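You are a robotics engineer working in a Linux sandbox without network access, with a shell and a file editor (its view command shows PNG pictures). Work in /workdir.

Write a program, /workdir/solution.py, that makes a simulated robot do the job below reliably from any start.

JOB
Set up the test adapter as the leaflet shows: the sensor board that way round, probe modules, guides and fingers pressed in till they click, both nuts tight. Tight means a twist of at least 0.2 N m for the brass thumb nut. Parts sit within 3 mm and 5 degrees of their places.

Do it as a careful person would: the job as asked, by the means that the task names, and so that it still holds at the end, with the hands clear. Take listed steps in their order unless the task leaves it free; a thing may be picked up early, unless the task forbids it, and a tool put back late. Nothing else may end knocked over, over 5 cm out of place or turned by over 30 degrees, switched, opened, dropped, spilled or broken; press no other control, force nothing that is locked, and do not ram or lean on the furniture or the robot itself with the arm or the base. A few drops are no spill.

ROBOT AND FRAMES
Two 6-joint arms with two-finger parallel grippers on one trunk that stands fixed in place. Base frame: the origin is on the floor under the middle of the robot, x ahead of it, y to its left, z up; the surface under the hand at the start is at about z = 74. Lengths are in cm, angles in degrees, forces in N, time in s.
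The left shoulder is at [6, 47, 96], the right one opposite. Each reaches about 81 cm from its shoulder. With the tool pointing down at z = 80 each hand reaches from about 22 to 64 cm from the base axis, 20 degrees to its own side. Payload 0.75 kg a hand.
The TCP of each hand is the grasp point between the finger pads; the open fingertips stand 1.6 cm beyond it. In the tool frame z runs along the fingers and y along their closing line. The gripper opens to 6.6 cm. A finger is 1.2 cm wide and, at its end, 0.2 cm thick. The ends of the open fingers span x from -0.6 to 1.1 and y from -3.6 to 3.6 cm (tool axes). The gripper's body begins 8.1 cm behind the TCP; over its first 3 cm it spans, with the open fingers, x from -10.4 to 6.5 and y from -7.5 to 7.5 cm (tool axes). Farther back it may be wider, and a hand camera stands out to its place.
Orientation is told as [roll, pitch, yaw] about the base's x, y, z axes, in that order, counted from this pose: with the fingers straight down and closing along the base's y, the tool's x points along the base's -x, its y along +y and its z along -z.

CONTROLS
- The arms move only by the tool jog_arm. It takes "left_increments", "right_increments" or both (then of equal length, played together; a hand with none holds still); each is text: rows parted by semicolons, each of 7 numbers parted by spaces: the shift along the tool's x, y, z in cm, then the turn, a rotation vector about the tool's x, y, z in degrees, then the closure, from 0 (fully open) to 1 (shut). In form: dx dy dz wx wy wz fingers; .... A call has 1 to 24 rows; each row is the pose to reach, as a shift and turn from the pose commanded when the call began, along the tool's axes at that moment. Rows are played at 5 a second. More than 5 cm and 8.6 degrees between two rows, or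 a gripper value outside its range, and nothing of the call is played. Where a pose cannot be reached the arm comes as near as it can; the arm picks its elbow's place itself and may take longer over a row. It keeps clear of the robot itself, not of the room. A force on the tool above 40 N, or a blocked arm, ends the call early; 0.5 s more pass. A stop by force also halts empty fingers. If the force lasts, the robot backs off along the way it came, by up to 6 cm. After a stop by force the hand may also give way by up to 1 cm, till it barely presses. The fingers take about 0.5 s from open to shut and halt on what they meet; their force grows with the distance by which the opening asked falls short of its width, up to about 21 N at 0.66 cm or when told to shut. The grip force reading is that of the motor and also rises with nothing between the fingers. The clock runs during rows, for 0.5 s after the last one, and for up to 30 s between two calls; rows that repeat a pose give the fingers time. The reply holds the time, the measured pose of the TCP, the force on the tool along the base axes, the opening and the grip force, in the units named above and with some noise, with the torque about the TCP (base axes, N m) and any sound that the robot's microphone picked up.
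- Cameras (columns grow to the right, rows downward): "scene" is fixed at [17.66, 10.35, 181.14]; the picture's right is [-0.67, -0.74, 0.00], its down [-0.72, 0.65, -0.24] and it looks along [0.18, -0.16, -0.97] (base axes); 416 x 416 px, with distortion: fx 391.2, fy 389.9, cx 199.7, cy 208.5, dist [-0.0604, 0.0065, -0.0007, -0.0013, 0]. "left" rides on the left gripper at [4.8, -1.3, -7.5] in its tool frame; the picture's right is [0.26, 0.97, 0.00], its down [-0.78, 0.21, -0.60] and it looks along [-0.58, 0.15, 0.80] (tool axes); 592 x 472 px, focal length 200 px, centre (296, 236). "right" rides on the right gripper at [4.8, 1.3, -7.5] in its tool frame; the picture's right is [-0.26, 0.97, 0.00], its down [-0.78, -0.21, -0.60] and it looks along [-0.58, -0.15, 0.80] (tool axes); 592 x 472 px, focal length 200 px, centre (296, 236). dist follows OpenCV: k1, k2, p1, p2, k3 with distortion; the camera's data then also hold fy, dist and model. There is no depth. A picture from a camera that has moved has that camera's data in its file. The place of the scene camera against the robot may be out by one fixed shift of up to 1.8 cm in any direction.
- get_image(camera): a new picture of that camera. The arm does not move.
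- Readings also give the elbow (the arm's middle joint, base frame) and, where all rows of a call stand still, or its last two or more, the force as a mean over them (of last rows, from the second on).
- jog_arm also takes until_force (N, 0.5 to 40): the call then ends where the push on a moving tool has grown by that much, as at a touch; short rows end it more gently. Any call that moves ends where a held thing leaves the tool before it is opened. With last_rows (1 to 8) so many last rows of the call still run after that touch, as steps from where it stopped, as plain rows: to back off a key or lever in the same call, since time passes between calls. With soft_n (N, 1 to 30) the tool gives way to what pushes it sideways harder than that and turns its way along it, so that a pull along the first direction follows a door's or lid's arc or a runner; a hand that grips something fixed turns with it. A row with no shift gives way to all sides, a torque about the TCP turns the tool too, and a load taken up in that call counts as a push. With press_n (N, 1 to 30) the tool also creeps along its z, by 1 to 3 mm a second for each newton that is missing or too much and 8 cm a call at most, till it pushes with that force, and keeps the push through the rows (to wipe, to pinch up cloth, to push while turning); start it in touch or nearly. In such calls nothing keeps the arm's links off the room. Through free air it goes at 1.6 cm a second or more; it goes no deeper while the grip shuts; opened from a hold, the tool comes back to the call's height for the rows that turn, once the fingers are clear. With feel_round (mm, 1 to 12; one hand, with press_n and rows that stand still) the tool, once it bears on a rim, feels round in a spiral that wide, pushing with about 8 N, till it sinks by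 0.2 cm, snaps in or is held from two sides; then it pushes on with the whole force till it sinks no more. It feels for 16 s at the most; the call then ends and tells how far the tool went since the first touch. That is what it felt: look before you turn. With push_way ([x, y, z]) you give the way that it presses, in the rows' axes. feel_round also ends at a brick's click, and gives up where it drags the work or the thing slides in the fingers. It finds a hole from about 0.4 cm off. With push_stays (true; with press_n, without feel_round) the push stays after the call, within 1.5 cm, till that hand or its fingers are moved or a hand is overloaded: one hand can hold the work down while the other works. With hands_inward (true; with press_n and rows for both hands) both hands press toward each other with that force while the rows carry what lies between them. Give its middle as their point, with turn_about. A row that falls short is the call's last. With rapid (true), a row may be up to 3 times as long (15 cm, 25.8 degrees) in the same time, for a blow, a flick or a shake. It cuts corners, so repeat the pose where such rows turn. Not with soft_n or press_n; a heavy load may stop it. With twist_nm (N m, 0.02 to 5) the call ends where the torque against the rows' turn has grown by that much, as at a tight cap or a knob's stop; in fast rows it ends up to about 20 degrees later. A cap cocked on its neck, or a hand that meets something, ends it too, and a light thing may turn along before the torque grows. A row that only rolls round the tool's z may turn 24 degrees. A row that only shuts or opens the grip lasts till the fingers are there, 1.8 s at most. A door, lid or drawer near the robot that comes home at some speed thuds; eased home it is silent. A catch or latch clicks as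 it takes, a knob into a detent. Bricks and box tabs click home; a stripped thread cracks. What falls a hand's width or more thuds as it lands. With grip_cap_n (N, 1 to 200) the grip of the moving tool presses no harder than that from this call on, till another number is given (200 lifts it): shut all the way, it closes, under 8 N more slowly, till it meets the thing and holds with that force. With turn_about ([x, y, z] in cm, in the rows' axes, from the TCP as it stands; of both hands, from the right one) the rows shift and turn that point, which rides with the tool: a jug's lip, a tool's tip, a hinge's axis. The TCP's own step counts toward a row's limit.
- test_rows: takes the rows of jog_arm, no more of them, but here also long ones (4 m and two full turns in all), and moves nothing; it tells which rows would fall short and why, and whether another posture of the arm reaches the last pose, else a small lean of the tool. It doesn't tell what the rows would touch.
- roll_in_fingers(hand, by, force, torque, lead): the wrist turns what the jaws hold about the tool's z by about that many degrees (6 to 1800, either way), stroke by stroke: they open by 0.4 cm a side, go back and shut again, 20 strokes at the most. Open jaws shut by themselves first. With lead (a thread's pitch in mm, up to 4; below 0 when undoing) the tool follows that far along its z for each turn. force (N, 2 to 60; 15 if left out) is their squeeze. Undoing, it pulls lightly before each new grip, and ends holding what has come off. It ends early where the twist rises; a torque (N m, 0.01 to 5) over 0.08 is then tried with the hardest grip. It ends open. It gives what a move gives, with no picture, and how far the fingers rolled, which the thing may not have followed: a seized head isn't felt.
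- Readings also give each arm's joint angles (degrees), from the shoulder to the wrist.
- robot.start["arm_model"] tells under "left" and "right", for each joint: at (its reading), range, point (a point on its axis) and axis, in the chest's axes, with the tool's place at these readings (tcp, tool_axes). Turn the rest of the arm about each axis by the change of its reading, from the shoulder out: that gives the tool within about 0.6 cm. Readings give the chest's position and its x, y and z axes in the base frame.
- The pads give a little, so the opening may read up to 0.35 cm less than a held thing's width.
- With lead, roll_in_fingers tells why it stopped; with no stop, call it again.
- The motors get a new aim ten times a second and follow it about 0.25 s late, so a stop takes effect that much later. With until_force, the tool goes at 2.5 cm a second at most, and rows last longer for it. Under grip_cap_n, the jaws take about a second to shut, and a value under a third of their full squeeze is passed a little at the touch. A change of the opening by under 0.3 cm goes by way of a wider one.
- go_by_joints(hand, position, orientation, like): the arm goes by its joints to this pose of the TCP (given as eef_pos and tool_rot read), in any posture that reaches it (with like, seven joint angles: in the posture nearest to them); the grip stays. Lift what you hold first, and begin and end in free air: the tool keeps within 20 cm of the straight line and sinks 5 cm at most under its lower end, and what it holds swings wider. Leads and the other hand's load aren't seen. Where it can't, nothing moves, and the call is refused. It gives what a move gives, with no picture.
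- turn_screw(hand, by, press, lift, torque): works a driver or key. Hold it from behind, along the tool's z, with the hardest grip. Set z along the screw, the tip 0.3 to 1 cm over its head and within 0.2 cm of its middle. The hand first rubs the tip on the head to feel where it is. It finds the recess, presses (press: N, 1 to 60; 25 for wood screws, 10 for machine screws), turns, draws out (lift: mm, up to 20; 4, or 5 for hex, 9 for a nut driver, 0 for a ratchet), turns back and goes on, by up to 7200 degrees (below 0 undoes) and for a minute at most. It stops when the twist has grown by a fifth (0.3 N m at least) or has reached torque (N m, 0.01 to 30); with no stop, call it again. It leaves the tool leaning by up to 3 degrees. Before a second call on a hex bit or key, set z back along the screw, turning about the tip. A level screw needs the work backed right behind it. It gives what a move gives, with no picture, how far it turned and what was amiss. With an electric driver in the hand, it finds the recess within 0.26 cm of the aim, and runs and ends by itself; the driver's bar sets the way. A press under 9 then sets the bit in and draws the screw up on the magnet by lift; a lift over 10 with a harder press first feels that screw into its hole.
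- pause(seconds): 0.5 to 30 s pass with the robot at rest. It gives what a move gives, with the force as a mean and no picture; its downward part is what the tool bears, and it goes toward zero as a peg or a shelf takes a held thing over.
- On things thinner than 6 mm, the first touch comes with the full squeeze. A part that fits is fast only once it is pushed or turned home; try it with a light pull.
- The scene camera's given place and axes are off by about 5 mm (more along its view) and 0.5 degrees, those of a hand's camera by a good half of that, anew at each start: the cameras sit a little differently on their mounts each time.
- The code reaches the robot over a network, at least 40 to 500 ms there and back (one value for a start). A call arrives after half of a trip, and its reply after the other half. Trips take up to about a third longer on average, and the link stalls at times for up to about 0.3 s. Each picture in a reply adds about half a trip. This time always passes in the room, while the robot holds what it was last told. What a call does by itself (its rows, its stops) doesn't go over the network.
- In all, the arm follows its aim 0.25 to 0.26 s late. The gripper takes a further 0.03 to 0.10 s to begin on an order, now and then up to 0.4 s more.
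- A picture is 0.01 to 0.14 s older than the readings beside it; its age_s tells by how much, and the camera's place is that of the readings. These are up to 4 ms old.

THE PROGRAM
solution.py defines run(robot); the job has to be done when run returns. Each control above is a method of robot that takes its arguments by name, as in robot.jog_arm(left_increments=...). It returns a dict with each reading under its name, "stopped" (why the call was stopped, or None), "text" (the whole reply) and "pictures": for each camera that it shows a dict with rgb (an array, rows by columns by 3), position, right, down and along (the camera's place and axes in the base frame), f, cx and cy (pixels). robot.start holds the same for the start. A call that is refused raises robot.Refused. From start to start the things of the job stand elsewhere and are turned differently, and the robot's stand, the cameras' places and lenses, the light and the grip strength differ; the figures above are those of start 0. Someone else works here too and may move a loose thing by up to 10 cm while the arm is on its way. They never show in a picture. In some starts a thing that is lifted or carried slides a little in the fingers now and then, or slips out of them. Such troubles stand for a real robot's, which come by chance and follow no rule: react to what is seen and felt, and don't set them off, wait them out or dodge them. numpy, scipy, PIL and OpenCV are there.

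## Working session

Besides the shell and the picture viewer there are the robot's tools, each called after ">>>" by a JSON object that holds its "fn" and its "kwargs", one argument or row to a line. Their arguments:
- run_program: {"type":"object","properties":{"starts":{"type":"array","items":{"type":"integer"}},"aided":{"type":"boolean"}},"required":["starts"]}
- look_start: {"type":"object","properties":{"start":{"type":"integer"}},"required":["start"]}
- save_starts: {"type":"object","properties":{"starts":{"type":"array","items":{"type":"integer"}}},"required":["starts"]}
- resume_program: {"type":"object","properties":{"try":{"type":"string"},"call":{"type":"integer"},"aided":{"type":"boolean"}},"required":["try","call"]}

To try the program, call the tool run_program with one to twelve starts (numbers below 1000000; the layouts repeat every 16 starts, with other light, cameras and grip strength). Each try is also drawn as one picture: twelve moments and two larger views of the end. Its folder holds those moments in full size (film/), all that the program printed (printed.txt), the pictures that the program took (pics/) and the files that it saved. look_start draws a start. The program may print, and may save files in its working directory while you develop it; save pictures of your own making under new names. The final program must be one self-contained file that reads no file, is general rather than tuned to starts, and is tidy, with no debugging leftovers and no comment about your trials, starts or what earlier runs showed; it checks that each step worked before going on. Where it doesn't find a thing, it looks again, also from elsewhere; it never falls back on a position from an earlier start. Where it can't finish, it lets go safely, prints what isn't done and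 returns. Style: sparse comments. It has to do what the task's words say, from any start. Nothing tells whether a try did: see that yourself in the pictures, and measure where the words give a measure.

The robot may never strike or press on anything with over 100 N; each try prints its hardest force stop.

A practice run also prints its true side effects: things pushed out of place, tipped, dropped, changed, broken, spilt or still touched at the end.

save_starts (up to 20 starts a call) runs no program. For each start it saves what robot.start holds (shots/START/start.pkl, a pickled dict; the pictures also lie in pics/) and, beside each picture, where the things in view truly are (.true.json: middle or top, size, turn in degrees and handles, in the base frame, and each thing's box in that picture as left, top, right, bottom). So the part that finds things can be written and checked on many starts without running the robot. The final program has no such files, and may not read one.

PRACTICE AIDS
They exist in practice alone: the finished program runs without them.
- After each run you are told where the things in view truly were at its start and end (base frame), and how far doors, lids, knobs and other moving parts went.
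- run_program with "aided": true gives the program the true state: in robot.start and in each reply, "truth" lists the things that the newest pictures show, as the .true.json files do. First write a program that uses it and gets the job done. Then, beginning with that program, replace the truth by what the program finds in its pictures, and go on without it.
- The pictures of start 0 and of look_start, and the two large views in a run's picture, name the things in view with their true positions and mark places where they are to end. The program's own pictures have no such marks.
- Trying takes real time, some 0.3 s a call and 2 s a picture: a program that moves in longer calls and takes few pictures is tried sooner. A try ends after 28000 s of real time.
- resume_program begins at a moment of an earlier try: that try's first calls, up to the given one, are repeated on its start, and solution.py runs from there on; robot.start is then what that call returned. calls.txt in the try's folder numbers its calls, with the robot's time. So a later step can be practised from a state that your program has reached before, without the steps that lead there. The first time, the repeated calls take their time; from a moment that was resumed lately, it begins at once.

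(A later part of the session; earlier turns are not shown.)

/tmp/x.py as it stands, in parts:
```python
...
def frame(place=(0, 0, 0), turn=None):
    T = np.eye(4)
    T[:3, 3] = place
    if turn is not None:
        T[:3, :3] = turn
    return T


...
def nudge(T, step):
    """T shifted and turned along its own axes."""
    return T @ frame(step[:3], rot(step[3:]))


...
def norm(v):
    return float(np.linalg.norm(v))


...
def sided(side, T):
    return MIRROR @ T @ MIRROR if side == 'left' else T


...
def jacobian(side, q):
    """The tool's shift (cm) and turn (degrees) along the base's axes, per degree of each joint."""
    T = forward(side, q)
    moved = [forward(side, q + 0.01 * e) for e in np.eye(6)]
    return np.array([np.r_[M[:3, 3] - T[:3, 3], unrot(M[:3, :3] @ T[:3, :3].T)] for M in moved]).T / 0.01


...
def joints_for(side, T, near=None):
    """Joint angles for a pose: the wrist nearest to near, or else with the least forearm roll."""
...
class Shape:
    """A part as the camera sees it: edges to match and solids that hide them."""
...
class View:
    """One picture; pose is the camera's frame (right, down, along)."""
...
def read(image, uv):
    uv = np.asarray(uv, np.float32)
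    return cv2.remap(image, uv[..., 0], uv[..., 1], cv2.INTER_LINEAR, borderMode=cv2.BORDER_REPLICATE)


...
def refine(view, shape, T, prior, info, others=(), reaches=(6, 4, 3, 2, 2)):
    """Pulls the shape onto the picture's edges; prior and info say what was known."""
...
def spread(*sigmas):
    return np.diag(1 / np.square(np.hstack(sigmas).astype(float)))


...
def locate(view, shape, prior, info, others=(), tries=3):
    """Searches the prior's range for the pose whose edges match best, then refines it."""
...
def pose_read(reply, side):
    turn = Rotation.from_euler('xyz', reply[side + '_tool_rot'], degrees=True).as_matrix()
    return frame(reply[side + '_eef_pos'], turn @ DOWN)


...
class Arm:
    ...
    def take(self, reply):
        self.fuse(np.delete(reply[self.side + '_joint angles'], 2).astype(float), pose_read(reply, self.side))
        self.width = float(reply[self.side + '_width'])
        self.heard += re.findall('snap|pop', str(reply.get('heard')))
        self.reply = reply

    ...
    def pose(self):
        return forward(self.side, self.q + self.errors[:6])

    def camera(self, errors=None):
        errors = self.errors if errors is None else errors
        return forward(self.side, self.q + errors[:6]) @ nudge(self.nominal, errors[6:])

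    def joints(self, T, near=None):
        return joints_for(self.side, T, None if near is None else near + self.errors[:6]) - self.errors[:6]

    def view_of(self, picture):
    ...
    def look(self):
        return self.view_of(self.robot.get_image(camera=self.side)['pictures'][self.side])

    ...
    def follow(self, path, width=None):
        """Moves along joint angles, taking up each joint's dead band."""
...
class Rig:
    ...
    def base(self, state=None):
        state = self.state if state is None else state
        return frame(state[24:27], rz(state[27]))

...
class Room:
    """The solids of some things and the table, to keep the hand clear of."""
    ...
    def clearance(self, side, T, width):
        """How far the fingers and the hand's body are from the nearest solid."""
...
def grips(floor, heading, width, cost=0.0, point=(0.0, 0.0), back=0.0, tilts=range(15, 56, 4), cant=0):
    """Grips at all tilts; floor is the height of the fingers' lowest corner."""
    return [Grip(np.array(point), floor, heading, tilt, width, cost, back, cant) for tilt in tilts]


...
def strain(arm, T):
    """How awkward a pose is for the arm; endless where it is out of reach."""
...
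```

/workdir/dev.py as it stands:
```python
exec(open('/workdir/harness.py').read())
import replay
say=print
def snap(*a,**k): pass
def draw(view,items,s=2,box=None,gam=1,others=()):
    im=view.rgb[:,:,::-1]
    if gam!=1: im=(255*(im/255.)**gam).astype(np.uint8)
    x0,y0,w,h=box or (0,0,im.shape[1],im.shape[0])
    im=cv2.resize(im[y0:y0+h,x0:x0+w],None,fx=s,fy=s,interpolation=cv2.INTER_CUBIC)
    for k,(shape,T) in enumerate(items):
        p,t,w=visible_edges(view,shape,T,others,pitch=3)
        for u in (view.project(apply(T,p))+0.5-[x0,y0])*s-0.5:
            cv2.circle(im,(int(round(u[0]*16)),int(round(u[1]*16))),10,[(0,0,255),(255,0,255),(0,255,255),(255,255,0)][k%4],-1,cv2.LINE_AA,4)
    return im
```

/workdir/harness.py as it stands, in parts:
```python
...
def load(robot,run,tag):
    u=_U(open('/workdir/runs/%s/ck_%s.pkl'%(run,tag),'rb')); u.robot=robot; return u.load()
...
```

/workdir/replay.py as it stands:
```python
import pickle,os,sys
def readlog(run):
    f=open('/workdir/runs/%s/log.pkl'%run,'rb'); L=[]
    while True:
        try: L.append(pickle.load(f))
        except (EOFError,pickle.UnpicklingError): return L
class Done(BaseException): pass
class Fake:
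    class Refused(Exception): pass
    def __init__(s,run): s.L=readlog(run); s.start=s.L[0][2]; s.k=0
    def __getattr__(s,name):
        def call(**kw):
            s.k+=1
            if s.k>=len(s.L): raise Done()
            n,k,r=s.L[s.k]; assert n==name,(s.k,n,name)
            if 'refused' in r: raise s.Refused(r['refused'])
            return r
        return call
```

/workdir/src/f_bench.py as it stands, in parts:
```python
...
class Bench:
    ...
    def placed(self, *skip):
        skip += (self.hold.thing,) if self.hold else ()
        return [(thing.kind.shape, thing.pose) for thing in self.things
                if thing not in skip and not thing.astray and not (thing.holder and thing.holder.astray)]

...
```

View /workdir/v/a.png

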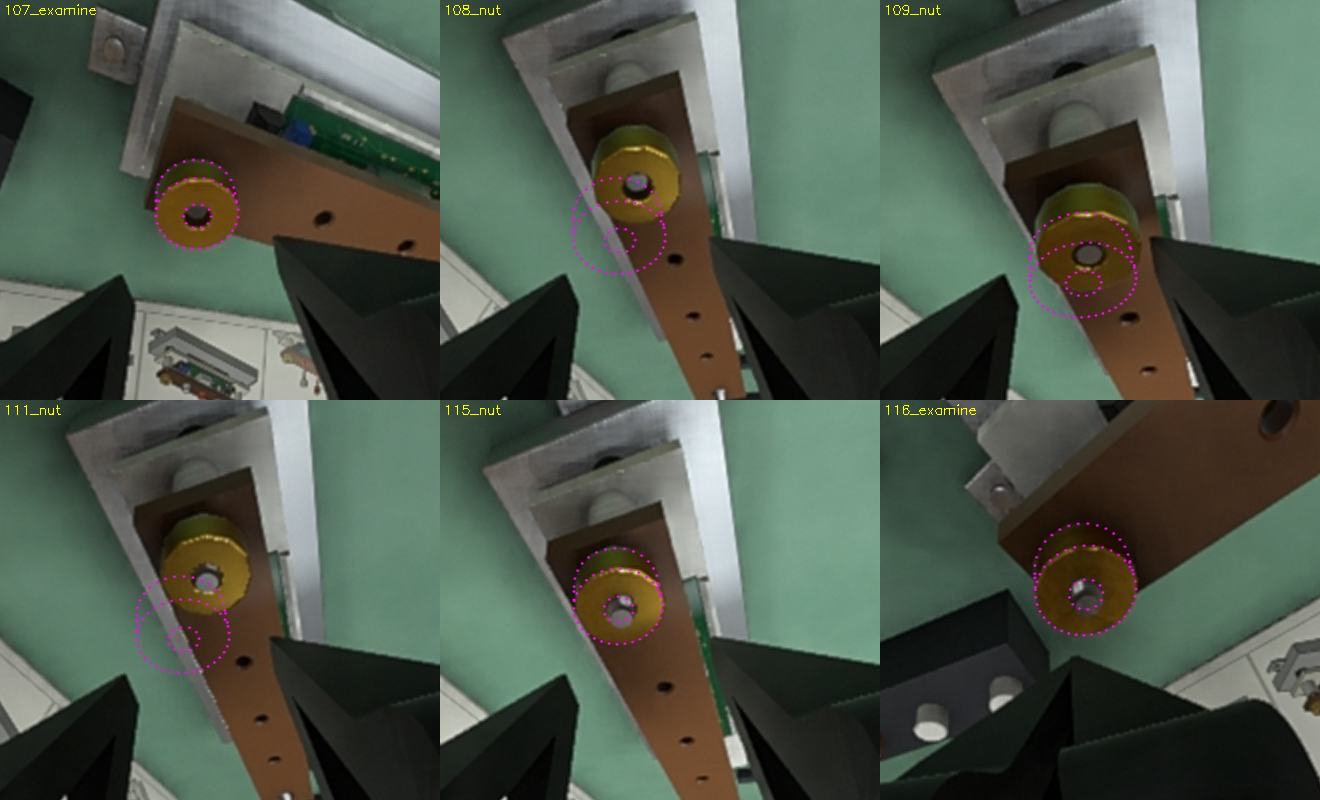

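```bash
cd /workdir && tr -s ' ' < runs/043_start16/out.txt | awk '/===== nut/{f=1} f' | grep "base\|stroke\|=====\|examine\|^go" | cut -c1-110 | head -64
```

```text
===== nut [ 0. -9.5 6.6] attempt 0 call 530
go right [ 62.59 -40.9 80.23] floor 81.0 least 1.00 wanted 0.90 21
go right [ 63.57 -39.87 80.24] floor 0.0 least 1.00 wanted 0.90 4
go right [ 59.21 -13.31 88.78] floor 81.0 least 1.58 wanted 1.00 14
 base [-0.01 0.02 -0.03 0.03 0.01 0. ]
 base [ 0.01 0.01 0. 0.02 0.01 -0.01]
 base [ 0. 0.02 -0.03 0.04 0.01 0. ]
examine ['0.58', '0.89', '0.90'] 48 tint 0.89 [-0.07 0.03 0.91 -0.57 -0.94 -0. ] [] #107
go right [ 59.1 -13.29 88.4 ] floor 81.0 least 1.00 wanted 0.90 15
 base [0. 0. 0. 0. 0. 0.]
stroke 0 h 0.88 share 0.11 #108
 base [-0.04 -0.04 -0.14 -0.04 0.02 -0. ]
stroke 3 h 0.74 share 0.85 3
 base [ 0.12 0.07 -0. 0.04 -0.06 -0. ]
stroke 6 h 0.63 share 0.70 6
 base [0. 0. 0. 0. 0. 0.]
stroke 9 h 0.50 share 0.22 #109
 base [-0.11 -0.12 -0.12 -0.05 0.06 -0.04]
stroke 12 h 0.30 share 0.81 3
 base [ 0.12 0.09 -0.02 0.06 -0.03 -0. ]
stroke 13 h 0.33 share 0.64 4
===== nut [ 0. -9.5 6.6] attempt 1 call 603
 base [ 0.07 0.05 0. 0.06 -0.03 0.01]
examine ['0.74', '0.76', '0.75'] 35 tint 0.78 [ 0.04 0.02 0.18 -0.71 -0.7 -0. ] [] #110
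go right [ 59.28 -13.23 87.7 ] floor 0.0 least 1.00 wanted 0.90 6
 base [0. 0. 0. 0. 0. 0.]
stroke 0 h 0.18 share 0.13 #111
 base [0. 0. 0. 0. 0. 0.]
stroke 1 h 0.18 share 0.17 1
 base [-0.02 -0.01 -0.13 0.01 -0.02 -0.01]
stroke 2 h 0.28 share 0.72 2
 base [ 0.08 0.06 -0.06 0.03 -0.06 -0.02]
stroke 3 h 0.26 share 0.75 3
 base [ 0. 0.02 -0.08 0.04 0.01 -0.03]
stroke 4 h 0.20 share 0.75 4
 base [ 0.05 0.01 -0.07 0.01 -0.02 -0.02]
stroke 5 h 0.18 share 0.71 5
 base [ 0.12 0.08 -0.01 0.04 -0.08 -0.01]
stroke 6 h 0.12 share 0.70 6
===== nut [ 0. -9.5 6.6] attempt 2 call 675
 base [ 0.01 0.05 -0.04 0.02 -0.01 -0.03]
examine ['0.79', '0.80'] 49 tint 0.78 [-0.06 0.01 0.15 -0.5 -1. -0. ] [] #112
go right [ 59.13 -13.24 87.63] floor 81.0 least 1.00 wanted 0.90 26
 base [ 0.11 0.13 -0.06 0.06 -0.04 -0.01]
stroke 0 h 0.10 share 0.74 #113
 base [0. 0. 0. 0. 0. 0.]
stroke 1 h -0.35 share 0.58 1
===== nut [ 0. -9.5 6.6] attempt 3 call 702
 base [ 0. 0.03 -0.05 0.03 -0.03 -0.01]
examine ['0.82', '0.84'] 50 tint 0.78 [-0.06 0.01 0.17 -0.31 -1.11 -0. ] [] #114
go right [ 59.12 -13.25 87.63] floor 81.0 least 0.87 wanted 0.82 25
 base [0. 0. 0. 0. 0. 0.]
stroke 0 h -0.48 share 0.67 #115
 base [ 0.09 0.05 -0.03 0.03 -0.02 0. ]
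stroke 1 h -0.04 share 0.58 1
 base [0. 0. 0. 0. 0. 0.]
stroke 2 h -0.08 share 0.18 2
 base [-0.08 -0.04 -0.16 -0. 0.02 0.02]
stroke 3 h 0.11 share 0.75 3
 base [ 0.09 0.04 -0.01 0.02 -0.04 -0.02]
stroke 4 h 0.09 share 0.73 4
 base [-0.02 -0.02 -0.11 0.01 0.02 -0.01]
stroke 5 h 0.14 share 0.74 5
 base [ 0.1 0.05 -0.01 0.02 -0.04 -0.02]
```

```bash
cd /workdir && cat > t43.py <<'E'
exec(open('dev.py').read())
import sys
run=sys.argv[1]; L=replay.readlog(run); a,b=int(sys.argv[2]),int(sys.argv[3])
nom={s:inv(pose_read(L[0][2],s))@View(L[0][2]['pictures'][s]).pose for s in('left','right')}
last=None
for k in range(a,b):
    n,kw,r=L[k]
    if n=='get_image':
        s=kw['camera']; p=r['pictures'][s]; T=View(p).pose@inv(nom[s])
        print(k,'age',p.get('age_s'),r.get('taken'),'prev t',last['t'],gap(pose_read(last,s),T), 'rows',len(lastkw.get(s+'_increments','').split(';')))
    else: last,lastkw=r,kw
print({k:v for k,v in p.items() if k!='rgb'})
E
python3 t43.py 043_start16 545 720
```

```text
548 age 0.028  prev t 904.8 [-0.04  0.04  0.02 -0.04 -0.01 -0.06] rows 2
552 age 0.032  prev t 909.5 [-0.03  0.02  0.03  0.03 -0.03  0.01] rows 6
555 age 0.039  prev t 915.3 [-0.03 -0.02 -0.19 -0.09 -0.02 -0.08] rows 16
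569 age 0.036  prev t 956.2 [ 0.02  0.01  0.12  0.03 -0.28  0.02] rows 19
576 age 0.026  prev t 984.3 [-0.02 -0.03  0.03 -0.08 -0.05 -0.05] rows 19
583 age 0.022  prev t 1012.7 [-0.04 -0.05 -0.   -0.03 -0.11 -0.08] rows 19
590 age 0.025  prev t 1040.9 [ 0.02 -0.02  0.14  0.07 -0.32 -0.01] rows 20
593 age 0.023  prev t 1050.4 [-0.07 -0.02  0.02 -0.05 -0.09 -0.1 ] rows 19
607 age 0.021  prev t 1069.9 [-0.05 -0.03  0.04 -0.09 -0.1  -0.07] rows 4
610 age 0.019  prev t 1073.5 [-0.03 -0.03 -0.13 -0.09 -0.03  0.01] rows 7
625 age 0.034  prev t 1096.3 [ 0.03  0.02  0.18  0.12 -0.36 -0.07] rows 19
635 age 0.014  prev t 1110.1 [ 0.05  0.01  0.23  0.05 -0.38  0.05] rows 19
645 age 0.025  prev t 1123.9 [ 0.06  0.04  0.19  0.1  -0.34  0.07] rows 19
648 age 0.03  prev t 1133.4 [ 0.04  0.02  0.17  0.13 -0.36  0.03] rows 19
658 age 0.021  prev t 1147.3 [-0.11 -0.07 -0.12 -0.13  0.05  0.03] rows 19
668 age 0.03  prev t 1161.3 [-0.04 -0.03 -0.01 -0.06 -0.04  0.  ] rows 19
679 age 0.038  prev t 1173.1 [-0.04  0.06  0.03  0.05 -0.03  0.  ] rows 4
683 age 0.023  prev t 1181.6 [-0.02  0.    0.05 -0.   -0.21 -0.04] rows 13
696 age 0.036  prev t 1201.7 [-0.01 -0.    0.14  0.06 -0.25 -0.02] rows 19
706 age 0.031  prev t 1213.4 [-0.02  0.03  0.03  0.04 -0.04 -0.08] rows 4
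710 age 0.033  prev t 1221.6 [ 0.04 -0.01  0.16  0.11 -0.41 -0.04] rows 13
{'position': array([ 57.28, -20.72,  92.94]), 'right': array([-0.97,  0.21,  0.09]), 'down': array([0.2 , 0.59, 0.79]), 'along': array([ 0.11,  0.78, -0.61]), 'f': 200.4, 'cx': 296.0, 'cy': 236.0, 'age_s': 0.033}
```

```bash
cd /workdir && cat > t43.py <<'E'
exec(open('dev.py').read())
import sys
run=sys.argv[1]; L=replay.readlog(run); a,b=int(sys.argv[2]),int(sys.argv[3]); s=sys.argv[4]
nom={s:inv(pose_read(L[0][2],s))@View(L[0][2]['pictures'][s]).pose for s in('left','right')}
for k in range(a,b):
    n,kw,r=L[k]
    if n=='get_image':
        p=r['pictures'][s]; T=View(p).pose@inv(nom[s]); print(k,'pic',joints_for(s,T,q),p['age_s'])
    else:
        q=np.delete(r[s+'_joint angles'],2); print(k,r['t'],len(kw.get(s+'_increments','').split(';')),q,r[s+'_ft_force'],r[s+'_moment'],r[s+'_width'],r['text'].count('longer'))
E
python3 t43.py 043_start16 553 594 right
```

```text
553 911.4 1 [32.2 49.2 45.7 -0.6 70.3 -9.2] [10.2, 6.3, -2.1] [-0.06, 0.19, -0.02] 3.71 0
554 915.3 16 [ 27.5  65.4  17.8  15.   91.1 -64. ] [-5.1, -2.5, 0.3] [-0.22, 0.19, 0.05] 3.71 0
555 pic [ 27.48  64.57  19.67  14.92  90.02 -64.17] 0.039
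556 917.2 5 [ 27.8  59.2  27.4  15.2  86.7 -65. ] [-6.6, -3.9, -2.8] [0.02, -0.23, -0.09] 3.71 0
557 919.8 10 [ 27.4  61.2  27.8  14.6  84.7 -65.6] [-14.5, -7.3, -0.4] [0.06, 0.13, 0.03] 3.71 0
558 921.4 5 [ 27.8  59.5  27.7  15.1  86.4 -65. ] [15.0, 7.9, -1.6] [0.05, -0.25, -0.03] 3.71 0
559 923.3 7 [ 27.4  60.6  27.1  14.6  84.3 -65.6] [3.2, 1.2, 3.3] [-0.18, 0.16, 0.02] 3.71 0
560 924.9 5 [ 27.8  58.8  29.1  15.3  85.8 -65. ] [-0.3, -0.1, -4.3] [0.05, -0.21, -0.03] 3.71 0
561 927.0 8 [ 27.4  61.5  26.5  15.1  85.3 -65.3] [-12.4, -6.4, 0.6] [-0.06, 0.23, 0.08] 3.71 0
562 929.0 7 [ 27.4  64.2  24.3  15.1  84.9 -65.3] [-11.7, -6.2, 0.9] [-0.1, 0.25, 0.04] 3.71 0
563 933.6 19 [ 37.8  62.7  27.6 -18.2  83.1  56.7] [-9.6, -7.9, -2.5] [0.14, 0.02, 0.1] 2.3 0
564 938.1 19 [ 27.5  62.3  27.4  14.9  83.5 -65.4] [-14.1, -7.2, -0.5] [0.02, -0.23, -0.09] 3.71 0
565 942.7 19 [ 37.7  63.1  26.5 -18.4  84.1  56.4] [-13.2, -10.7, -0.6] [0.13, -0.04, 0.07] 2.47 0
566 947.1 19 [ 27.6  62.4  27.2  14.9  83.2 -65.4] [-12.6, -6.5, -0.2] [0.02, -0.26, -0.05] 3.67 0
567 951.7 19 [ 37.6  62.6  27.2 -18.5  83.2  56.7] [-11.0, -9.0, -0.2] [0.1, -0.05, 0.1] 2.29 0
568 956.2 19 [ 27.6  62.6  26.6  15.   83.3 -65.4] [-6.7, -2.8, 1.1] [0.03, -0.2, -0.06] 3.73 0
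569 pic [ 27.62  62.01  27.55  15.    82.71 -65.59] 0.036
570 961.1 19 [ 37.6  63.1  26.9 -18.5  83.6  56.6] [-11.5, -10.1, -1.4] [0.09, -0.09, 0.06] 2.49 0
571 965.7 19 [ 27.5  62.1  28.   15.   82.6 -65.8] [-9.5, -5.0, -0.2] [0.03, -0.24, -0.06] 3.71 0
572 970.3 19 [ 37.6  62.2  27.9 -18.5  82.4  56.8] [-8.5, -7.1, 0.6] [0.11, -0.15, 0.11] 2.29 0
573 974.8 19 [ 27.5  62.5  27.5  15.2  83.  -65.9] [-11.8, -5.4, -0.6] [0.0, -0.23, -0.06] 3.69 0
574 979.7 19 [ 37.7  62.2  27.7 -18.6  82.4  57.2] [-7.7, -6.6, 0.8] [0.16, -0.23, 0.1] 2.47 0
575 984.3 19 [ 27.6  62.   28.3  15.1  82.4 -65.8] [0.9, 1.7, 1.4] [-0.05, -0.13, -0.06] 3.66 0
576 pic [ 27.6   61.55  29.11  15.03  81.91 -65.85] 0.026
577 989.2 19 [ 37.6  64.1  25.3 -18.1  84.8  56. ] [-8.9, -7.1, -1.1] [-0.03, 0.09, 0.12] 2.31 0
578 993.8 19 [ 27.6  66.1  21.3  14.9  86.6 -64.8] [-10.4, -4.9, 0.1] [-0.06, -0.13, -0.04] 3.72 0
579 998.5 19 [ 37.7  62.6  26.3 -18.4  83.1  57. ] [0.3, 1.4, 5.4] [0.17, -0.05, 0.07] 0.0 0
580 1003.3 19 [ 27.6  64.9  23.8  15.   85.  -65. ] [-9.0, -4.3, -0.3] [0.0, -0.21, -0.1] 3.68 0
581 1007.9 19 [ 37.6  64.   25.9 -18.3  84.1  56.3] [-13.5, -10.0, -1.4] [0.01, -0.01, 0.09] 2.32 0
582 1012.7 19 [ 27.6  65.2  22.9  14.7  85.1 -65.1] [7.5, 4.1, 1.4] [-0.13, 0.12, 0.04] 3.73 0
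583 pic [ 27.6   64.52  24.23  14.69  84.44 -65.21] 0.022
584 1017.6 19 [ 37.8  64.4  26.1 -17.7  84.6  56.6] [-19.5, -14.2, -3.7] [0.25, -0.1, 0.1] 2.31 0
585 1022.5 19 [ 27.4  63.6  25.1  15.3  84.  -65.4] [-2.4, -1.0, 1.8] [0.12, -0.18, -0.09] 3.7 0
586 1027.1 19 [ 37.6  63.5  26.3 -18.5  83.7  56.3] [-13.2, -10.1, -0.3] [0.02, -0.14, 0.09] 2.45 0
587 1031.7 19 [ 27.6  64.8  23.8  14.9  85.3 -65.1] [-11.8, -4.9, 0.5] [-0.05, -0.13, -0.08] 3.69 0
588 1036.3 19 [ 37.5  66.8  21.7 -18.1  88.1  55.6] [-5.7, -2.8, 8.2] [-0.18, 0.53, -0.03] 2.29 0
589 1040.9 20 [ 27.6  63.3  26.5  14.9  83.4 -65.3] [-15.0, -7.5, -0.9] [0.0, -0.2, -0.05] 3.67 0
590 pic [ 27.61  62.62  27.55  14.87  82.7  -65.43] 0.025
591 1045.8 19 [ 37.5  61.9  28.9 -18.6  81.4  57.1] [-4.0, -3.6, 1.8] [0.05, -0.08, 0.1] 2.46 0
592 1050.4 19 [ 27.5  61.3  30.4  15.   81.1 -66. ] [-8.0, -3.5, 1.2] [0.0, -0.22, -0.01] 3.68 0
593 pic [ 27.54  60.91  31.23  14.97  80.61 -65.96] 0.023
```

```bash
cd /workdir && cat > t44.py <<'E'
exec(open('dev.py').read())
import sys,os
rows=[]
for run in sorted(os.listdir('runs')):
    if not run.startswith(('041','043','040_start12')): continue
    L=replay.readlog(run)
    nom={s:inv(pose_read(L[0][2],s))@View(L[0][2]['pictures'][s]).pose for s in('left','right')}
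    last=None; own=[]; ages=[]
    for k,(n,kw,r) in enumerate(L):
        if n=='get_image' and kw['camera']!='scene':
            s=kw['camera']; p=r['pictures'][s]; T=View(p).pose@inv(nom[s]); q=np.delete(last[s+'_joint angles'],2).astype(float)
            g=gap(pose_read(last,s),T); own.append((q[2],norm(g[:3]),norm(g[3:]),abs(joints_for(s,T,q)[2]-q[2]),p['age_s'],k,len(lastkw.get(s+'_increments','').split(';'))))
        elif 'left_width' in r: last,lastkw=r,kw
    own=np.array(own); rows.append(own)
    ts=[(r['t']-L[k-1][2]['t']-0.2*len(kw.get('left_increments',kw.get('right_increments','')).split(';'))) for k,(n,kw,r) in enumerate(L) if k and n=='jog_arm' and L[k-1][0]=='jog_arm' and 't' in r and 't' in L[k-1][2]]
    print(run,'gap %.2f'%np.percentile(ts,20),'age %.3f'%own[:,4].mean(),' '.join('%d-%d: n%d %.2f/%.2f'%(a,b,m.sum(),np.median(own[m,1]),own[m,1].max()) for a,b in((0,25),(25,30),(30,35),(35,45),(45,200)) for m in [(own[:,0]>=a)&(own[:,0]<b)] if m.any()))
E
python3 t44.py
```

```text
040_start12 gap 0.70 age 0.030 0-25: n4 0.08/0.19 25-30: n24 0.05/0.10 30-35: n3 0.05/0.07 35-45: n30 0.04/0.24 45-200: n84 0.04/0.20
041_start10 gap 0.70 age 0.038 0-25: n2 0.07/0.08 25-30: n13 0.04/0.21 30-35: n9 0.05/0.11 35-45: n29 0.05/0.10 45-200: n121 0.05/0.13
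041_start11 gap 0.60 age 0.099 0-25: n9 0.08/0.13 25-30: n15 0.05/0.08 35-45: n13 0.04/0.07 45-200: n107 0.04/0.08
041_start13 gap 0.80 age 0.033 25-30: n1 0.03/0.03 30-35: n1 0.06/0.06 35-45: n1 0.03/0.03 45-200: n16 0.04/0.10
041_start14 gap 0.80 age 0.035 0-25: n4 0.22/0.58 25-30: n25 0.03/0.07 35-45: n20 0.04/0.09 45-200: n100 0.04/0.22
041_start15 gap 0.70 age 0.102 0-25: n1 0.03/0.03 30-35: n2 0.05/0.07 45-200: n18 0.03/0.10
041_start2 gap 0.60 age 0.038 0-25: n3 0.06/0.24 25-30: n24 0.04/0.08 30-35: n2 0.07/0.11 35-45: n17 0.03/0.08 45-200: n119 0.04/0.10
041_start7 gap 0.90 age 0.031 25-30: n1 0.05/0.05 30-35: n1 0.08/0.08 35-45: n6 0.05/0.09 45-200: n45 0.06/0.09
041_start8 gap 0.80 age 0.034 0-25: n2 0.05/0.05 25-30: n11 0.03/0.11 30-35: n19 0.05/0.15 35-45: n28 0.04/0.13 45-200: n97 0.04/0.12
043_start16 gap 0.50 age 0.029 0-25: n8 0.11/0.22 25-30: n17 0.14/0.24 30-35: n4 0.07/0.08 35-45: n13 0.06/0.10 45-200: n91 0.05/0.10
043_start19 gap 0.60 age 0.115 0-25: n3 0.08/0.09 25-30: n21 0.05/0.24 30-35: n4 0.06/0.09 35-45: n21 0.05/0.12 45-200: n100 0.05/0.11
043_start20 gap 0.60 age 0.032 0-25: n1 0.03/0.03 25-30: n2 0.08/0.08 35-45: n3 0.05/0.08 45-200: n36 0.04/0.11
043_start21 gap 0.60 age 0.119 0-25: n3 0.05/0.11 25-30: n26 0.04/0.10 30-35: n5 0.05/0.06 35-45: n24 0.03/0.08 45-200: n90 0.04/0.10
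043_start22 gap 0.80 age 0.039 0-25: n4 0.06/0.10 25-30: n11 0.06/0.08 30-35: n37 0.05/0.12 35-45: n25 0.04/0.10 45-200: n89 0.05/0.16
043_start23 gap 0.60 age 0.029 0-25: n2 0.14/0.25 25-30: n9 0.21/0.35 30-35: n16 0.04/0.23 35-45: n18 0.04/0.08 45-200: n101 0.05/0.17
043_start29 gap 0.60 age 0.115 0-25: n6 0.04/0.07 25-30: n25 0.05/0.14 30-35: n14 0.03/0.08 35-45: n26 0.03/0.07 45-200: n103 0.04/0.09
043_start31 gap 0.50 age 0.106 45-200: n6 0.02/0.04
```

```bash
cd /workdir && cat > exp.py <<'E'
def run(robot):
    robot=Spy(robot); job=Job(robot); job.active=None
    arm=job.arms[1]
    job.go(job.arms[0],sided('left',ASIDE)); job.active=None
    low=frame((59.2,-13.5,88.0))
    for tilt in (15,19,23,27,31,35):
        grip=[g for g in NUT.rests[0].grips if g.tilt==tilt][0]
        for shift in (0,):
            P=lambda h: frame(low[:3,3],rz(h))@grip.pose
            say('tilt',tilt,[ '%.0f'%arm.joints(P(h))[2] for h in (87,60,32,5,-22)])
            try:
                job.go(arm,P(-22)); path=[arm.q]
                for h in np.linspace(-22,87,17)[1:]: path.append(arm.joints(P(h),path[-1]))
                arm.follow(path[1:]); out=[]
                for k in range(7):
                    out.append((arm.reply['right_joint angles'][3],arm.reply['right_ft_force'][0])); arm.take(robot.pause(seconds=0.5+0.07*k))
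                say('  aim %.1f'%arm.aim[2],out)
            except Halt as e: say(e)
E
```

```text
(no output)
```

>>> {"fn": "run_program", "kwargs": {
  "starts": [16]
}}

```text
start 16: the program ran to its end; ended at 133 s after 62 calls; force stops 0; side effects: none; picture: runs/044_start16/film.png
truly, at the start (base frame, cm): white board carrier middle [38.7, 26.1, 75.8], turned -106.0 degrees; green sensor board middle [47.1, 23.7, 76.0], turned -106.0 degrees; brown bridge bar middle [54.7, 21.5, 75.7], turned -106.0 degrees; short black sleeve middle [43.7, -11.7, 74.9], turned -129.0 degrees; tall silver sleeve middle [43.5, -0.1, 75.5], turned -101.0 degrees; short black sleeve middle [50.0, 2.5, 74.9], turned -61.0 degrees; tall silver sleeve middle [39.8, -7.6, 75.5], turned -73.0 degrees; red probe module middle [46.1, -18.8, 76.1], turned -107.0 degrees; blue probe module middle [43.3, -28.0, 76.1], turned -107.0 degrees; yellow probe module middle [51.6, -20.5, 76.1], turned -107.0 degrees; yellow probe module middle [50.2, -25.1, 76.1], turned -107.0 degrees; red probe module middle [44.7, -23.4, 76.1], turned -107.0 degrees; blue probe module middle [41.9, -32.6, 76.1], turned -107.0 degrees; black board guide middle [48.9, -29.7, 75.7], turned -107.0 degrees; brass thumb nut middle [62.6, -40.3, 74.7], turned -94.0 degrees; black board guide middle [47.5, -34.3, 75.7], turned -107.0 degrees
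truly, at the end (base frame, cm): white board carrier middle [38.7, 26.1, 75.8], turned -106.0 degrees; green sensor board middle [47.1, 23.7, 76.0], turned -106.0 degrees; brown bridge bar middle [54.7, 21.5, 75.7], turned -106.0 degrees; short black sleeve middle [43.7, -11.7, 74.9], turned -129.0 degrees; tall silver sleeve middle [43.5, -0.1, 75.5], turned -101.0 degrees; short black sleeve middle [50.0, 2.5, 74.9], turned -61.0 degrees; tall silver sleeve middle [39.8, -7.6, 75.5], turned -73.0 degrees; red probe module middle [46.1, -18.8, 76.1], turned -107.0 degrees; blue probe module middle [43.3, -28.0, 76.1], turned -107.0 degrees; yellow probe module middle [51.6, -20.5, 76.1], turned -107.0 degrees; yellow probe module middle [50.2, -25.1, 76.1], turned -107.0 degrees; red probe module middle [44.7, -23.4, 76.1], turned -107.0 degrees; blue probe module middle [41.9, -32.6, 76.1], turned -107.0 degrees; black board guide middle [48.9, -29.7, 75.7], turned -107.0 degrees; black board guide middle [47.5, -34.3, 75.7], turned -107.0 degrees; brass thumb nut middle [70.1, -35.4, 74.7], turned -105.0 degrees
```

```bash
cd /workdir && tr -s ' ' < runs/044_start16/out.txt | grep -v "^go" | cut -c1-260
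```

```text
tilt 15 ['11', '27', '34', '27', '11']
 aim 10.4 [(16.5, 5.6), (17.4, 7.4), (17.4, 7.2), (17.5, 7.3), (17.5, 4.6), (17.5, 4.9), (17.5, 5.8)]
tilt 19 ['11', '40', '45', '40', '11']
 aim 10.4 [(16.0, -2.0), (15.4, 5.9), (15.7, 6.0), (15.7, 6.0), (15.8, 7.0), (15.8, 3.9), (15.8, 5.3)]
tilt 23 ['27', '48', '54', '48', '28']
 aim 25.8 [(25.5, 4.4), (25.7, 4.6), (25.8, 4.1), (25.8, 3.8), (25.8, 4.1), (25.9, 2.9), (25.9, 2.9)]
tilt 27 ['35', '55', '61', '55', '36']
 aim 34.2 [(35.2, -15.9), (35.2, -15.0), (35.2, -13.2), (35.1, -12.3), (35.1, -11.7), (35.1, -10.7), (35.0, -10.3)]
tilt 31 ['41', '61', '67', '61', '42']
 aim 40.1 [(41.7, -14.1), (41.5, -14.5), (41.4, -13.3), (41.4, -11.6), (41.3, -11.4), (41.3, -11.1), (41.3, -10.0)]
tilt 35 ['46', '66', '72', '66', '46']
 aim 44.8 [(46.3, -13.0), (45.9, -14.0), (45.9, -11.8), (45.9, -12.3), (45.8, -11.1), (45.8, -10.3), (45.7, -9.8)]
```

```bash
cd /workdir && cat > t45.py <<'E'
exec(open('dev.py').read())
import sys
run,tag,s=sys.argv[1:4]; a,b=int(sys.argv[4]),int(sys.argv[5])
L=replay.readlog(run); job,seats=load(None,run,tag)
arm=job.arms[s=='right']
shape=Shape().add(BASE.shape).add(CARRIER.shape,(0,0,SHORT)).add(BAR.shape,(0,0,5.6))
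for y in(-STUD,STUD): shape.add(TALL_SLEEVE.shape,(0,y,2.6))
B=job.rig.base()
for k in range(a,b):
    n,kw,r=L[k]
    if n=='get_image' and kw['camera']==s:
        q0=arm.q.copy(); v=arm.view_of(r['pictures'][s]); v.free[300:]=v.free[300:]
        best=None
        for j in (None,3,4):
            for d in ((0,) if j is None else (-4,-3,-2,-1,1,2,3,4)):
                e=arm.errors.copy()
                if j: e[j]+=d
                T=v.pose@inv(arm.camera(e))@B
                f=refine(v,shape,T,T,spread(.3,.3,.3,1,1,1),(),(8,6,4,3,2,2))
                if best is None or f.count>best.count: best=f
        true=B@inv(best.pose)@v.pose@inv(nudge(arm.nominal,arm.errors[6:]))
        g=gap(arm.pose,true); dq=np.linalg.lstsq(np.vstack([jacobian(s,arm.q+arm.errors[:6])*np.r_[[10]*3,[4]*3][:,None],np.eye(6)*.3]),np.r_[g*np.r_[[10]*3,[4]*3],np.zeros(6)],rcond=None)[0]
        print(k,'%.2f'%best.share,g,dq,arm.q.round(0),(arm.q-q0)[[1,2,4]])
    elif s+'_width' in r: arm.take(r)
E
python3 t45.py 043_start16 s14 right 545 712
```

```text
548 0.62 [ 0.03 -0.06  0.    0.23  0.2   0.06] [-0.17  0.04 -0.08  0.39  0.1  -0.29] [ 32.  53.  45.  -0.  67. -10.] [-0.03  0.02  0.02]
552 0.70 [ 0.07  0.03  0.07 -0.25  0.27 -0.  ] [ 0.02  0.54 -1.21 -0.08  1.01  0.05] [32. 49. 46. -1. 70. -9.] [-0.04  0.01  0.01]
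555 0.77 [ 0.63  0.19  1.61  1.47 -2.48  0.01] [-0.17 -1.26 -0.3   0.21 -1.15 -0.53] [ 27.  65.  18.  15.  91. -64.] [ 0.13  0.06 -0.06]
569 0.70 [ 0.11 -0.06  0.17  0.48  0.1   0.04] [-0.25  0.12 -0.46  0.51  0.26 -0.21] [ 28.  62.  27.  15.  83. -65.] [-0.1  -0.02 -0.04]
576 0.73 [-0.01 -0.1  -0.09  0.25  0.52  0.05] [-0.23  0.28 -0.34  0.49  0.44 -0.16] [ 28.  62.  28.  15.  82. -66.] [-0.06  0.05  0.02]
583 0.69 [ 0.35  0.08  0.71  0.8  -0.71 -0.25] [-0.2  -0.12 -0.92  0.37 -0.01  0.07] [ 28.  65.  23.  15.  85. -65.] [-0.03  0.05  0.03]
590 0.75 [ 0.16 -0.03  0.32  0.48 -0.09 -0.19] [-0.2  -0.01 -0.49  0.37  0.17  0.05] [ 28.  63.  26.  15.  83. -65.] [-0.13 -0.02 -0.03]
593 0.72 [-0.01 -0.1  -0.04  0.22  0.59 -0.12] [-0.23  0.33 -0.52  0.44  0.6   0.07] [ 28.  61.  30.  15.  81. -66.] [-0.06  0.07  0.03]
607 0.70 [ 0.09 -0.1   0.01  0.13  0.51 -0.35] [-0.21  0.49 -0.97  0.26  0.76  0.38] [ 29.  57.  32.  13.  78. -56.] [-0.09  0.07  0.04]
610 0.75 [ 0.84  0.28  1.77  1.47 -2.45 -0.18] [-0.18 -0.34 -2.39  0.18 -0.28 -0.01] [ 27.  67.  17.  15.  91. -64.] [ 0.08  0.05 -0.04]
625 0.70 [ 0.49  0.16  0.96  0.91 -1.1  -0.27] [-0.16 -0.05 -1.53  0.28  0.09  0.16] [ 27.  64.  25.  15.  84. -65.] [-0.15 -0.05 -0.06]
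635 0.75 [ 0.05 -0.05  0.13  0.29  0.07 -0.21] [-0.15 -0.14  0.09  0.28 -0.04  0.06] [ 27.  63.  26.  15.  83. -66.] [-0.19 -0.06 -0.03]
645 0.73 [ 0.01 -0.07  0.02  0.12  0.46 -0.17] [-0.16  0.32 -0.64  0.28  0.62  0.21] [ 27.  62.  28.  15.  82. -66.] [-0.14 -0.07 -0.07]
648 0.74 [ 0.07 -0.07  0.12  0.24  0.32 -0.16] [-0.2   0.29 -0.73  0.34  0.57  0.15] [ 28.  63.  27.  15.  82. -66.] [-0.13 -0.05 -0.06]
658 0.73 [ 0.03 -0.03  0.07  0.08  0.51 -0.15] [-0.13  0.57 -1.23  0.25  0.97  0.33] [ 28.  63.  28.  15.  83. -66.] [0.02 0.14 0.09]
668 0.73 [-0.06 -0.08 -0.    0.03  0.39 -0.01] [-0.1   0.06 -0.1   0.2   0.38  0.02] [ 27.  62.  29.  15.  82. -66.] [-0.03  0.07  0.02]
679 0.60 [ 0.02 -0.02  0.04 -0.07  0.17  0.18] [-0.06  0.13 -0.36  0.14  0.35 -0.33] [ 35.  54.  43. -12.  69.  29.] [-0.02 -0.01  0.01]
683 0.74 [-0.08 -0.15  0.08  0.04  0.23  0.05] [-0.14 -0.4   0.65  0.17  0.03 -0.19] [ 28.  64.  21.  15.  89. -64.] [-0.06  0.   -0.01]
696 0.76 [ 0.18  0.05  0.42  0.36 -0.27  0.06] [-0.1   0.15 -1.01  0.21  0.45 -0.03] [ 28.  63.  27.  15.  83. -66.] [-0.13 -0.01 -0.  ]
706 0.59 [ 0.01  0.01  0.04 -0.16  0.05  0.09] [ 0.03  0.14 -0.36 -0.06  0.33 -0.13] [ 35.  52.  45. -13.  67.  29.] [-0.02 -0.02  0.01]
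710 0.75 [ 0.14 -0.01  0.63  0.48 -0.76 -0.02] [-0.09 -0.87  0.61  0.1  -0.53 -0.25] [ 28.  64.  21.  15.  89. -64.] [-0.12 -0.06 -0.07]
```

```bash
cd /workdir && cat > exp.py <<'E'
def run(robot):
    robot=Spy(robot); job,seats=load(robot,'043_start16','s5')
    for a in job.arms: a.take(robot.start); a.lost=True; a.closure=0.4
    arm=job.arms[1]; job.active=None; job.hold=None
    job.go(job.arms[0],sided('left',ASIDE)); job.active=None
    B=job.rig.base()
    def true():
        q0=arm.pose; v=arm.look(); f=locate(v,BASE.shape,B,spread(.5,.5,.8,1.5,1.5,1),(),5)
        T=B@inv(f.pose)@v.pose@inv(nudge(arm.nominal,arm.errors[6:])); return '%.2f(%.2f)'%(gap(arm.pose,T)[2],gap(q0,arm.pose)[2])
    for tilt,up,arc in ((19,2.5,0),(19,2.0,0),(19,0.0,1),(19,-.3,1),(23,2.5,0),(23,0,1),(27,0,1)):
        grip=[g for g in NUT.rests[0].grips if g.tilt==tilt][0]
        P=lambda h,u=0: frame((B@frame((0,-9.5,7.0)))[:3,3]+u*UP,rz(h))@grip.pose
        for rep in range(2):
            job.go(arm,P(-22 if arc else 30,up+(0 if arc else 1)))
            if arc:
                path=[arm.q]
                for h in np.linspace(-22,87,17)[1:]: path.append(arm.joints(P(h,up),path[-1]))
                arm.follow(path[1:])
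            else: arm.follow(arm.way(P(87,up),0))
            out=[true()]
            for k in range(3): arm.take(robot.pause(seconds=0.5)); out.append(true())
            say(tilt,up,arc,'aim %.1f q %.1f'%(arm.aim[2],arm.q[2]),out)
E
```

```text
(no output)
```

>>> {"fn": "run_program", "kwargs": {
  "starts": [16]
}}

```text
start 16: the program ran to its end; ended at 234 s after 137 calls; force stops 0; side effects: none; picture: runs/045_start16/film.png
truly, at the start (base frame, cm): white board carrier middle [38.7, 26.1, 75.8], turned -106.0 degrees; green sensor board middle [47.1, 23.7, 76.0], turned -106.0 degrees; brown bridge bar middle [54.7, 21.5, 75.7], turned -106.0 degrees; short black sleeve middle [43.7, -11.7, 74.9], turned -129.0 degrees; tall silver sleeve middle [43.5, -0.1, 75.5], turned -101.0 degrees; short black sleeve middle [50.0, 2.5, 74.9], turned -61.0 degrees; tall silver sleeve middle [39.8, -7.6, 75.5], turned -73.0 degrees; red probe module middle [46.1, -18.8, 76.1], turned -107.0 degrees; blue probe module middle [43.3, -28.0, 76.1], turned -107.0 degrees; yellow probe module middle [51.6, -20.5, 76.1], turned -107.0 degrees; yellow probe module middle [50.2, -25.1, 76.1], turned -107.0 degrees; red probe module middle [44.7, -23.4, 76.1], turned -107.0 degrees; blue probe module middle [41.9, -32.6, 76.1], turned -107.0 degrees; black board guide middle [48.9, -29.7, 75.7], turned -107.0 degrees; brass thumb nut middle [62.6, -40.3, 74.7], turned -94.0 degrees; black board guide middle [47.5, -34.3, 75.7], turned -107.0 degrees
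truly, at the end (base frame, cm): white board carrier middle [38.7, 26.1, 75.8], turned -106.0 degrees; green sensor board middle [47.1, 23.7, 76.0], turned -106.0 degrees; brown bridge bar middle [54.7, 21.5, 75.7], turned -106.0 degrees; short black sleeve middle [43.7, -11.7, 74.9], turned -129.0 degrees; tall silver sleeve middle [43.5, -0.1, 75.5], turned -101.0 degrees; short black sleeve middle [50.0, 2.5, 74.9], turned -61.0 degrees; tall silver sleeve middle [39.8, -7.6, 75.5], turned -73.0 degrees; red probe module middle [46.1, -18.8, 76.1], turned -107.0 degrees; blue probe module middle [43.3, -28.0, 76.1], turned -107.0 degrees; yellow probe module middle [51.6, -20.5, 76.1], turned -107.0 degrees; yellow probe module middle [50.2, -25.1, 76.1], turned -107.0 degrees; red probe module middle [44.7, -23.4, 76.1], turned -107.0 degrees; blue probe module middle [41.9, -32.6, 76.1], turned -107.0 degrees; black board guide middle [48.9, -29.7, 75.7], turned -107.0 degrees; brass thumb nut middle [62.6, -40.3, 74.7], turned -94.0 degrees; black board guide middle [47.5, -34.3, 75.7], turned -107.0 degrees
```

```bash
cd /workdir && tr -s ' ' < runs/045_start16/out.txt | grep -v "^go" | cut -c1-200
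```

```text
19 2.5 0 aim 19.1 q 22.1 ['0.05(-0.06)', '0.03(0.02)', '0.03(0.02)', '0.03(0.02)']
19 2.5 0 aim 19.1 q 20.6 ['0.06(-0.02)', '0.02(0.03)', '0.02(0.04)', '0.01(0.03)']
19 2.0 0 aim 21.0 q 21.0 ['0.16(-0.15)', '0.02(0.02)', '0.03(0.02)', '0.02(0.02)']
19 2.0 0 aim 21.0 q 21.9 ['0.01(0.05)', '-0.00(0.04)', '0.01(0.04)', '0.01(0.03)']
19 0.0 1 aim 26.1 q 27.0 ['0.49(0.12)', '0.07(-0.01)', '0.07(-0.00)', '0.04(0.04)']
19 0.0 1 aim 26.1 q 26.7 ['0.63(0.19)', '0.07(-0.00)', '0.07(0.00)', '0.05(0.00)']
19 -0.3 1 aim 26.7 q 28.7 ['0.09(-0.03)', '0.07(0.02)', '0.07(0.03)', '0.06(0.02)']
19 -0.3 1 aim 26.7 q 27.3 ['0.15(0.18)', '0.05(0.01)', '0.06(0.01)', '0.05(0.02)']
23 2.5 0 aim 30.6 q 31.1 ['0.08(0.01)', '0.08(0.01)', '0.08(-0.00)', '0.05(0.02)']
23 2.5 0 aim 30.6 q 31.3 ['0.08(0.04)', '0.08(0.05)', '0.08(0.04)', '0.07(0.04)']
23 0 1 aim 34.3 q 35.2 ['0.07(0.01)', '0.06(0.02)', '0.07(0.01)', '0.06(0.01)']
23 0 1 aim 34.3 q 34.8 ['0.08(-0.01)', '0.08(0.02)', '0.08(0.02)', '0.07(0.01)']
27 0 1 aim 40.2 q 40.8 ['0.04(0.04)', '0.04(0.03)', '0.04(0.03)', '0.05(0.03)']
27 0 1 aim 40.2 q 40.7 ['0.08(-0.02)', '0.08(0.02)', '0.08(0.01)', '0.09(0.02)']
```

```bash
cd /workdir && cat > t46.py <<'E'
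exec(open('dev.py').read())
for run in ('043_start16','043_start23','043_start29','041_start10'):
  job,seats=load(None,run,'s14')
  for seat in seats[15:17]:
    low=job.rig.base()@seat.pose; room=Room(job.placed()); out=[]
    for arm in job.arms:
        ahead = np.degrees(np.arctan2(*(low[:2, 3] - sided(arm.side, frame(SHOULDER))[:2, 3])[::-1]))
        for grip in NUT.rests[0].grips[:8]:
            o=[]
            for lim in (0.8,1.3,3.5):
                good = [h for h in ahead + np.arange(-55, 56, 5) if all(
                    strain(arm, frame(low[:3, 3] + up * UP, rz(h)) @ grip.pose) < lim for up in (-0.2, 1.2))
                    and min(room.clearance(arm.side, frame(low[:3, 3], rz(h)) @ grip.pose, 3.6)) > 0.2]
                o.append('%d'%(np.ptp(good) if good else 0))
            if o[-1]!='0': out.append('%s%d:%s'%(arm.side[0],grip.tilt,'/'.join(o)))
    print(run,seat.pose[1,3],' '.join(out))
E
python3 t46.py
```

```text
043_start16 -9.5 r15:60/70/80 r19:90/100/110 r23:110/110/110 r27:110/110/110 r31:110/110/110 r35:110/110/110 r39:110/110/110 r43:110/110/110
043_start16 9.5 l23:0/0/20 l27:50/50/60 l31:70/70/80 l35:80/85/90 l39:90/90/100 l43:100/100/100
043_start23 -9.5 r15:100/110/110 r19:110/110/110 r23:110/110/110 r27:110/110/110 r31:110/110/110 r35:110/110/110 r39:110/110/110 r43:110/110/110
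043_start23 9.5 l23:40/50/60 l27:70/70/80 l31:80/90/90 l35:90/100/100 l39:100/100/110 l43:110/110/110 r43:0/0/20
043_start29 -9.5 r15:90/100/110 r19:110/110/110 r23:110/110/110 r27:110/110/110 r31:110/110/110 r35:110/110/110 r39:110/110/110 r43:110/110/110
043_start29 9.5 l23:20/30/40 l27:59/59/70 l31:80/80/90 l35:90/90/100 l39:100/100/100 l43:100/100/110
041_start10 -9.5 r15:110/110/110 r19:110/110/110 r23:110/110/110 r27:110/110/110 r31:110/110/110 r35:110/110/110 r39:110/110/110 r43:110/110/110
041_start10 9.5 l23:0/0/20 l27:50/50/60 l31:70/70/80 l35:80/80/90 l39:90/90/100 l43:100/100/100 r43:0/10/30
```

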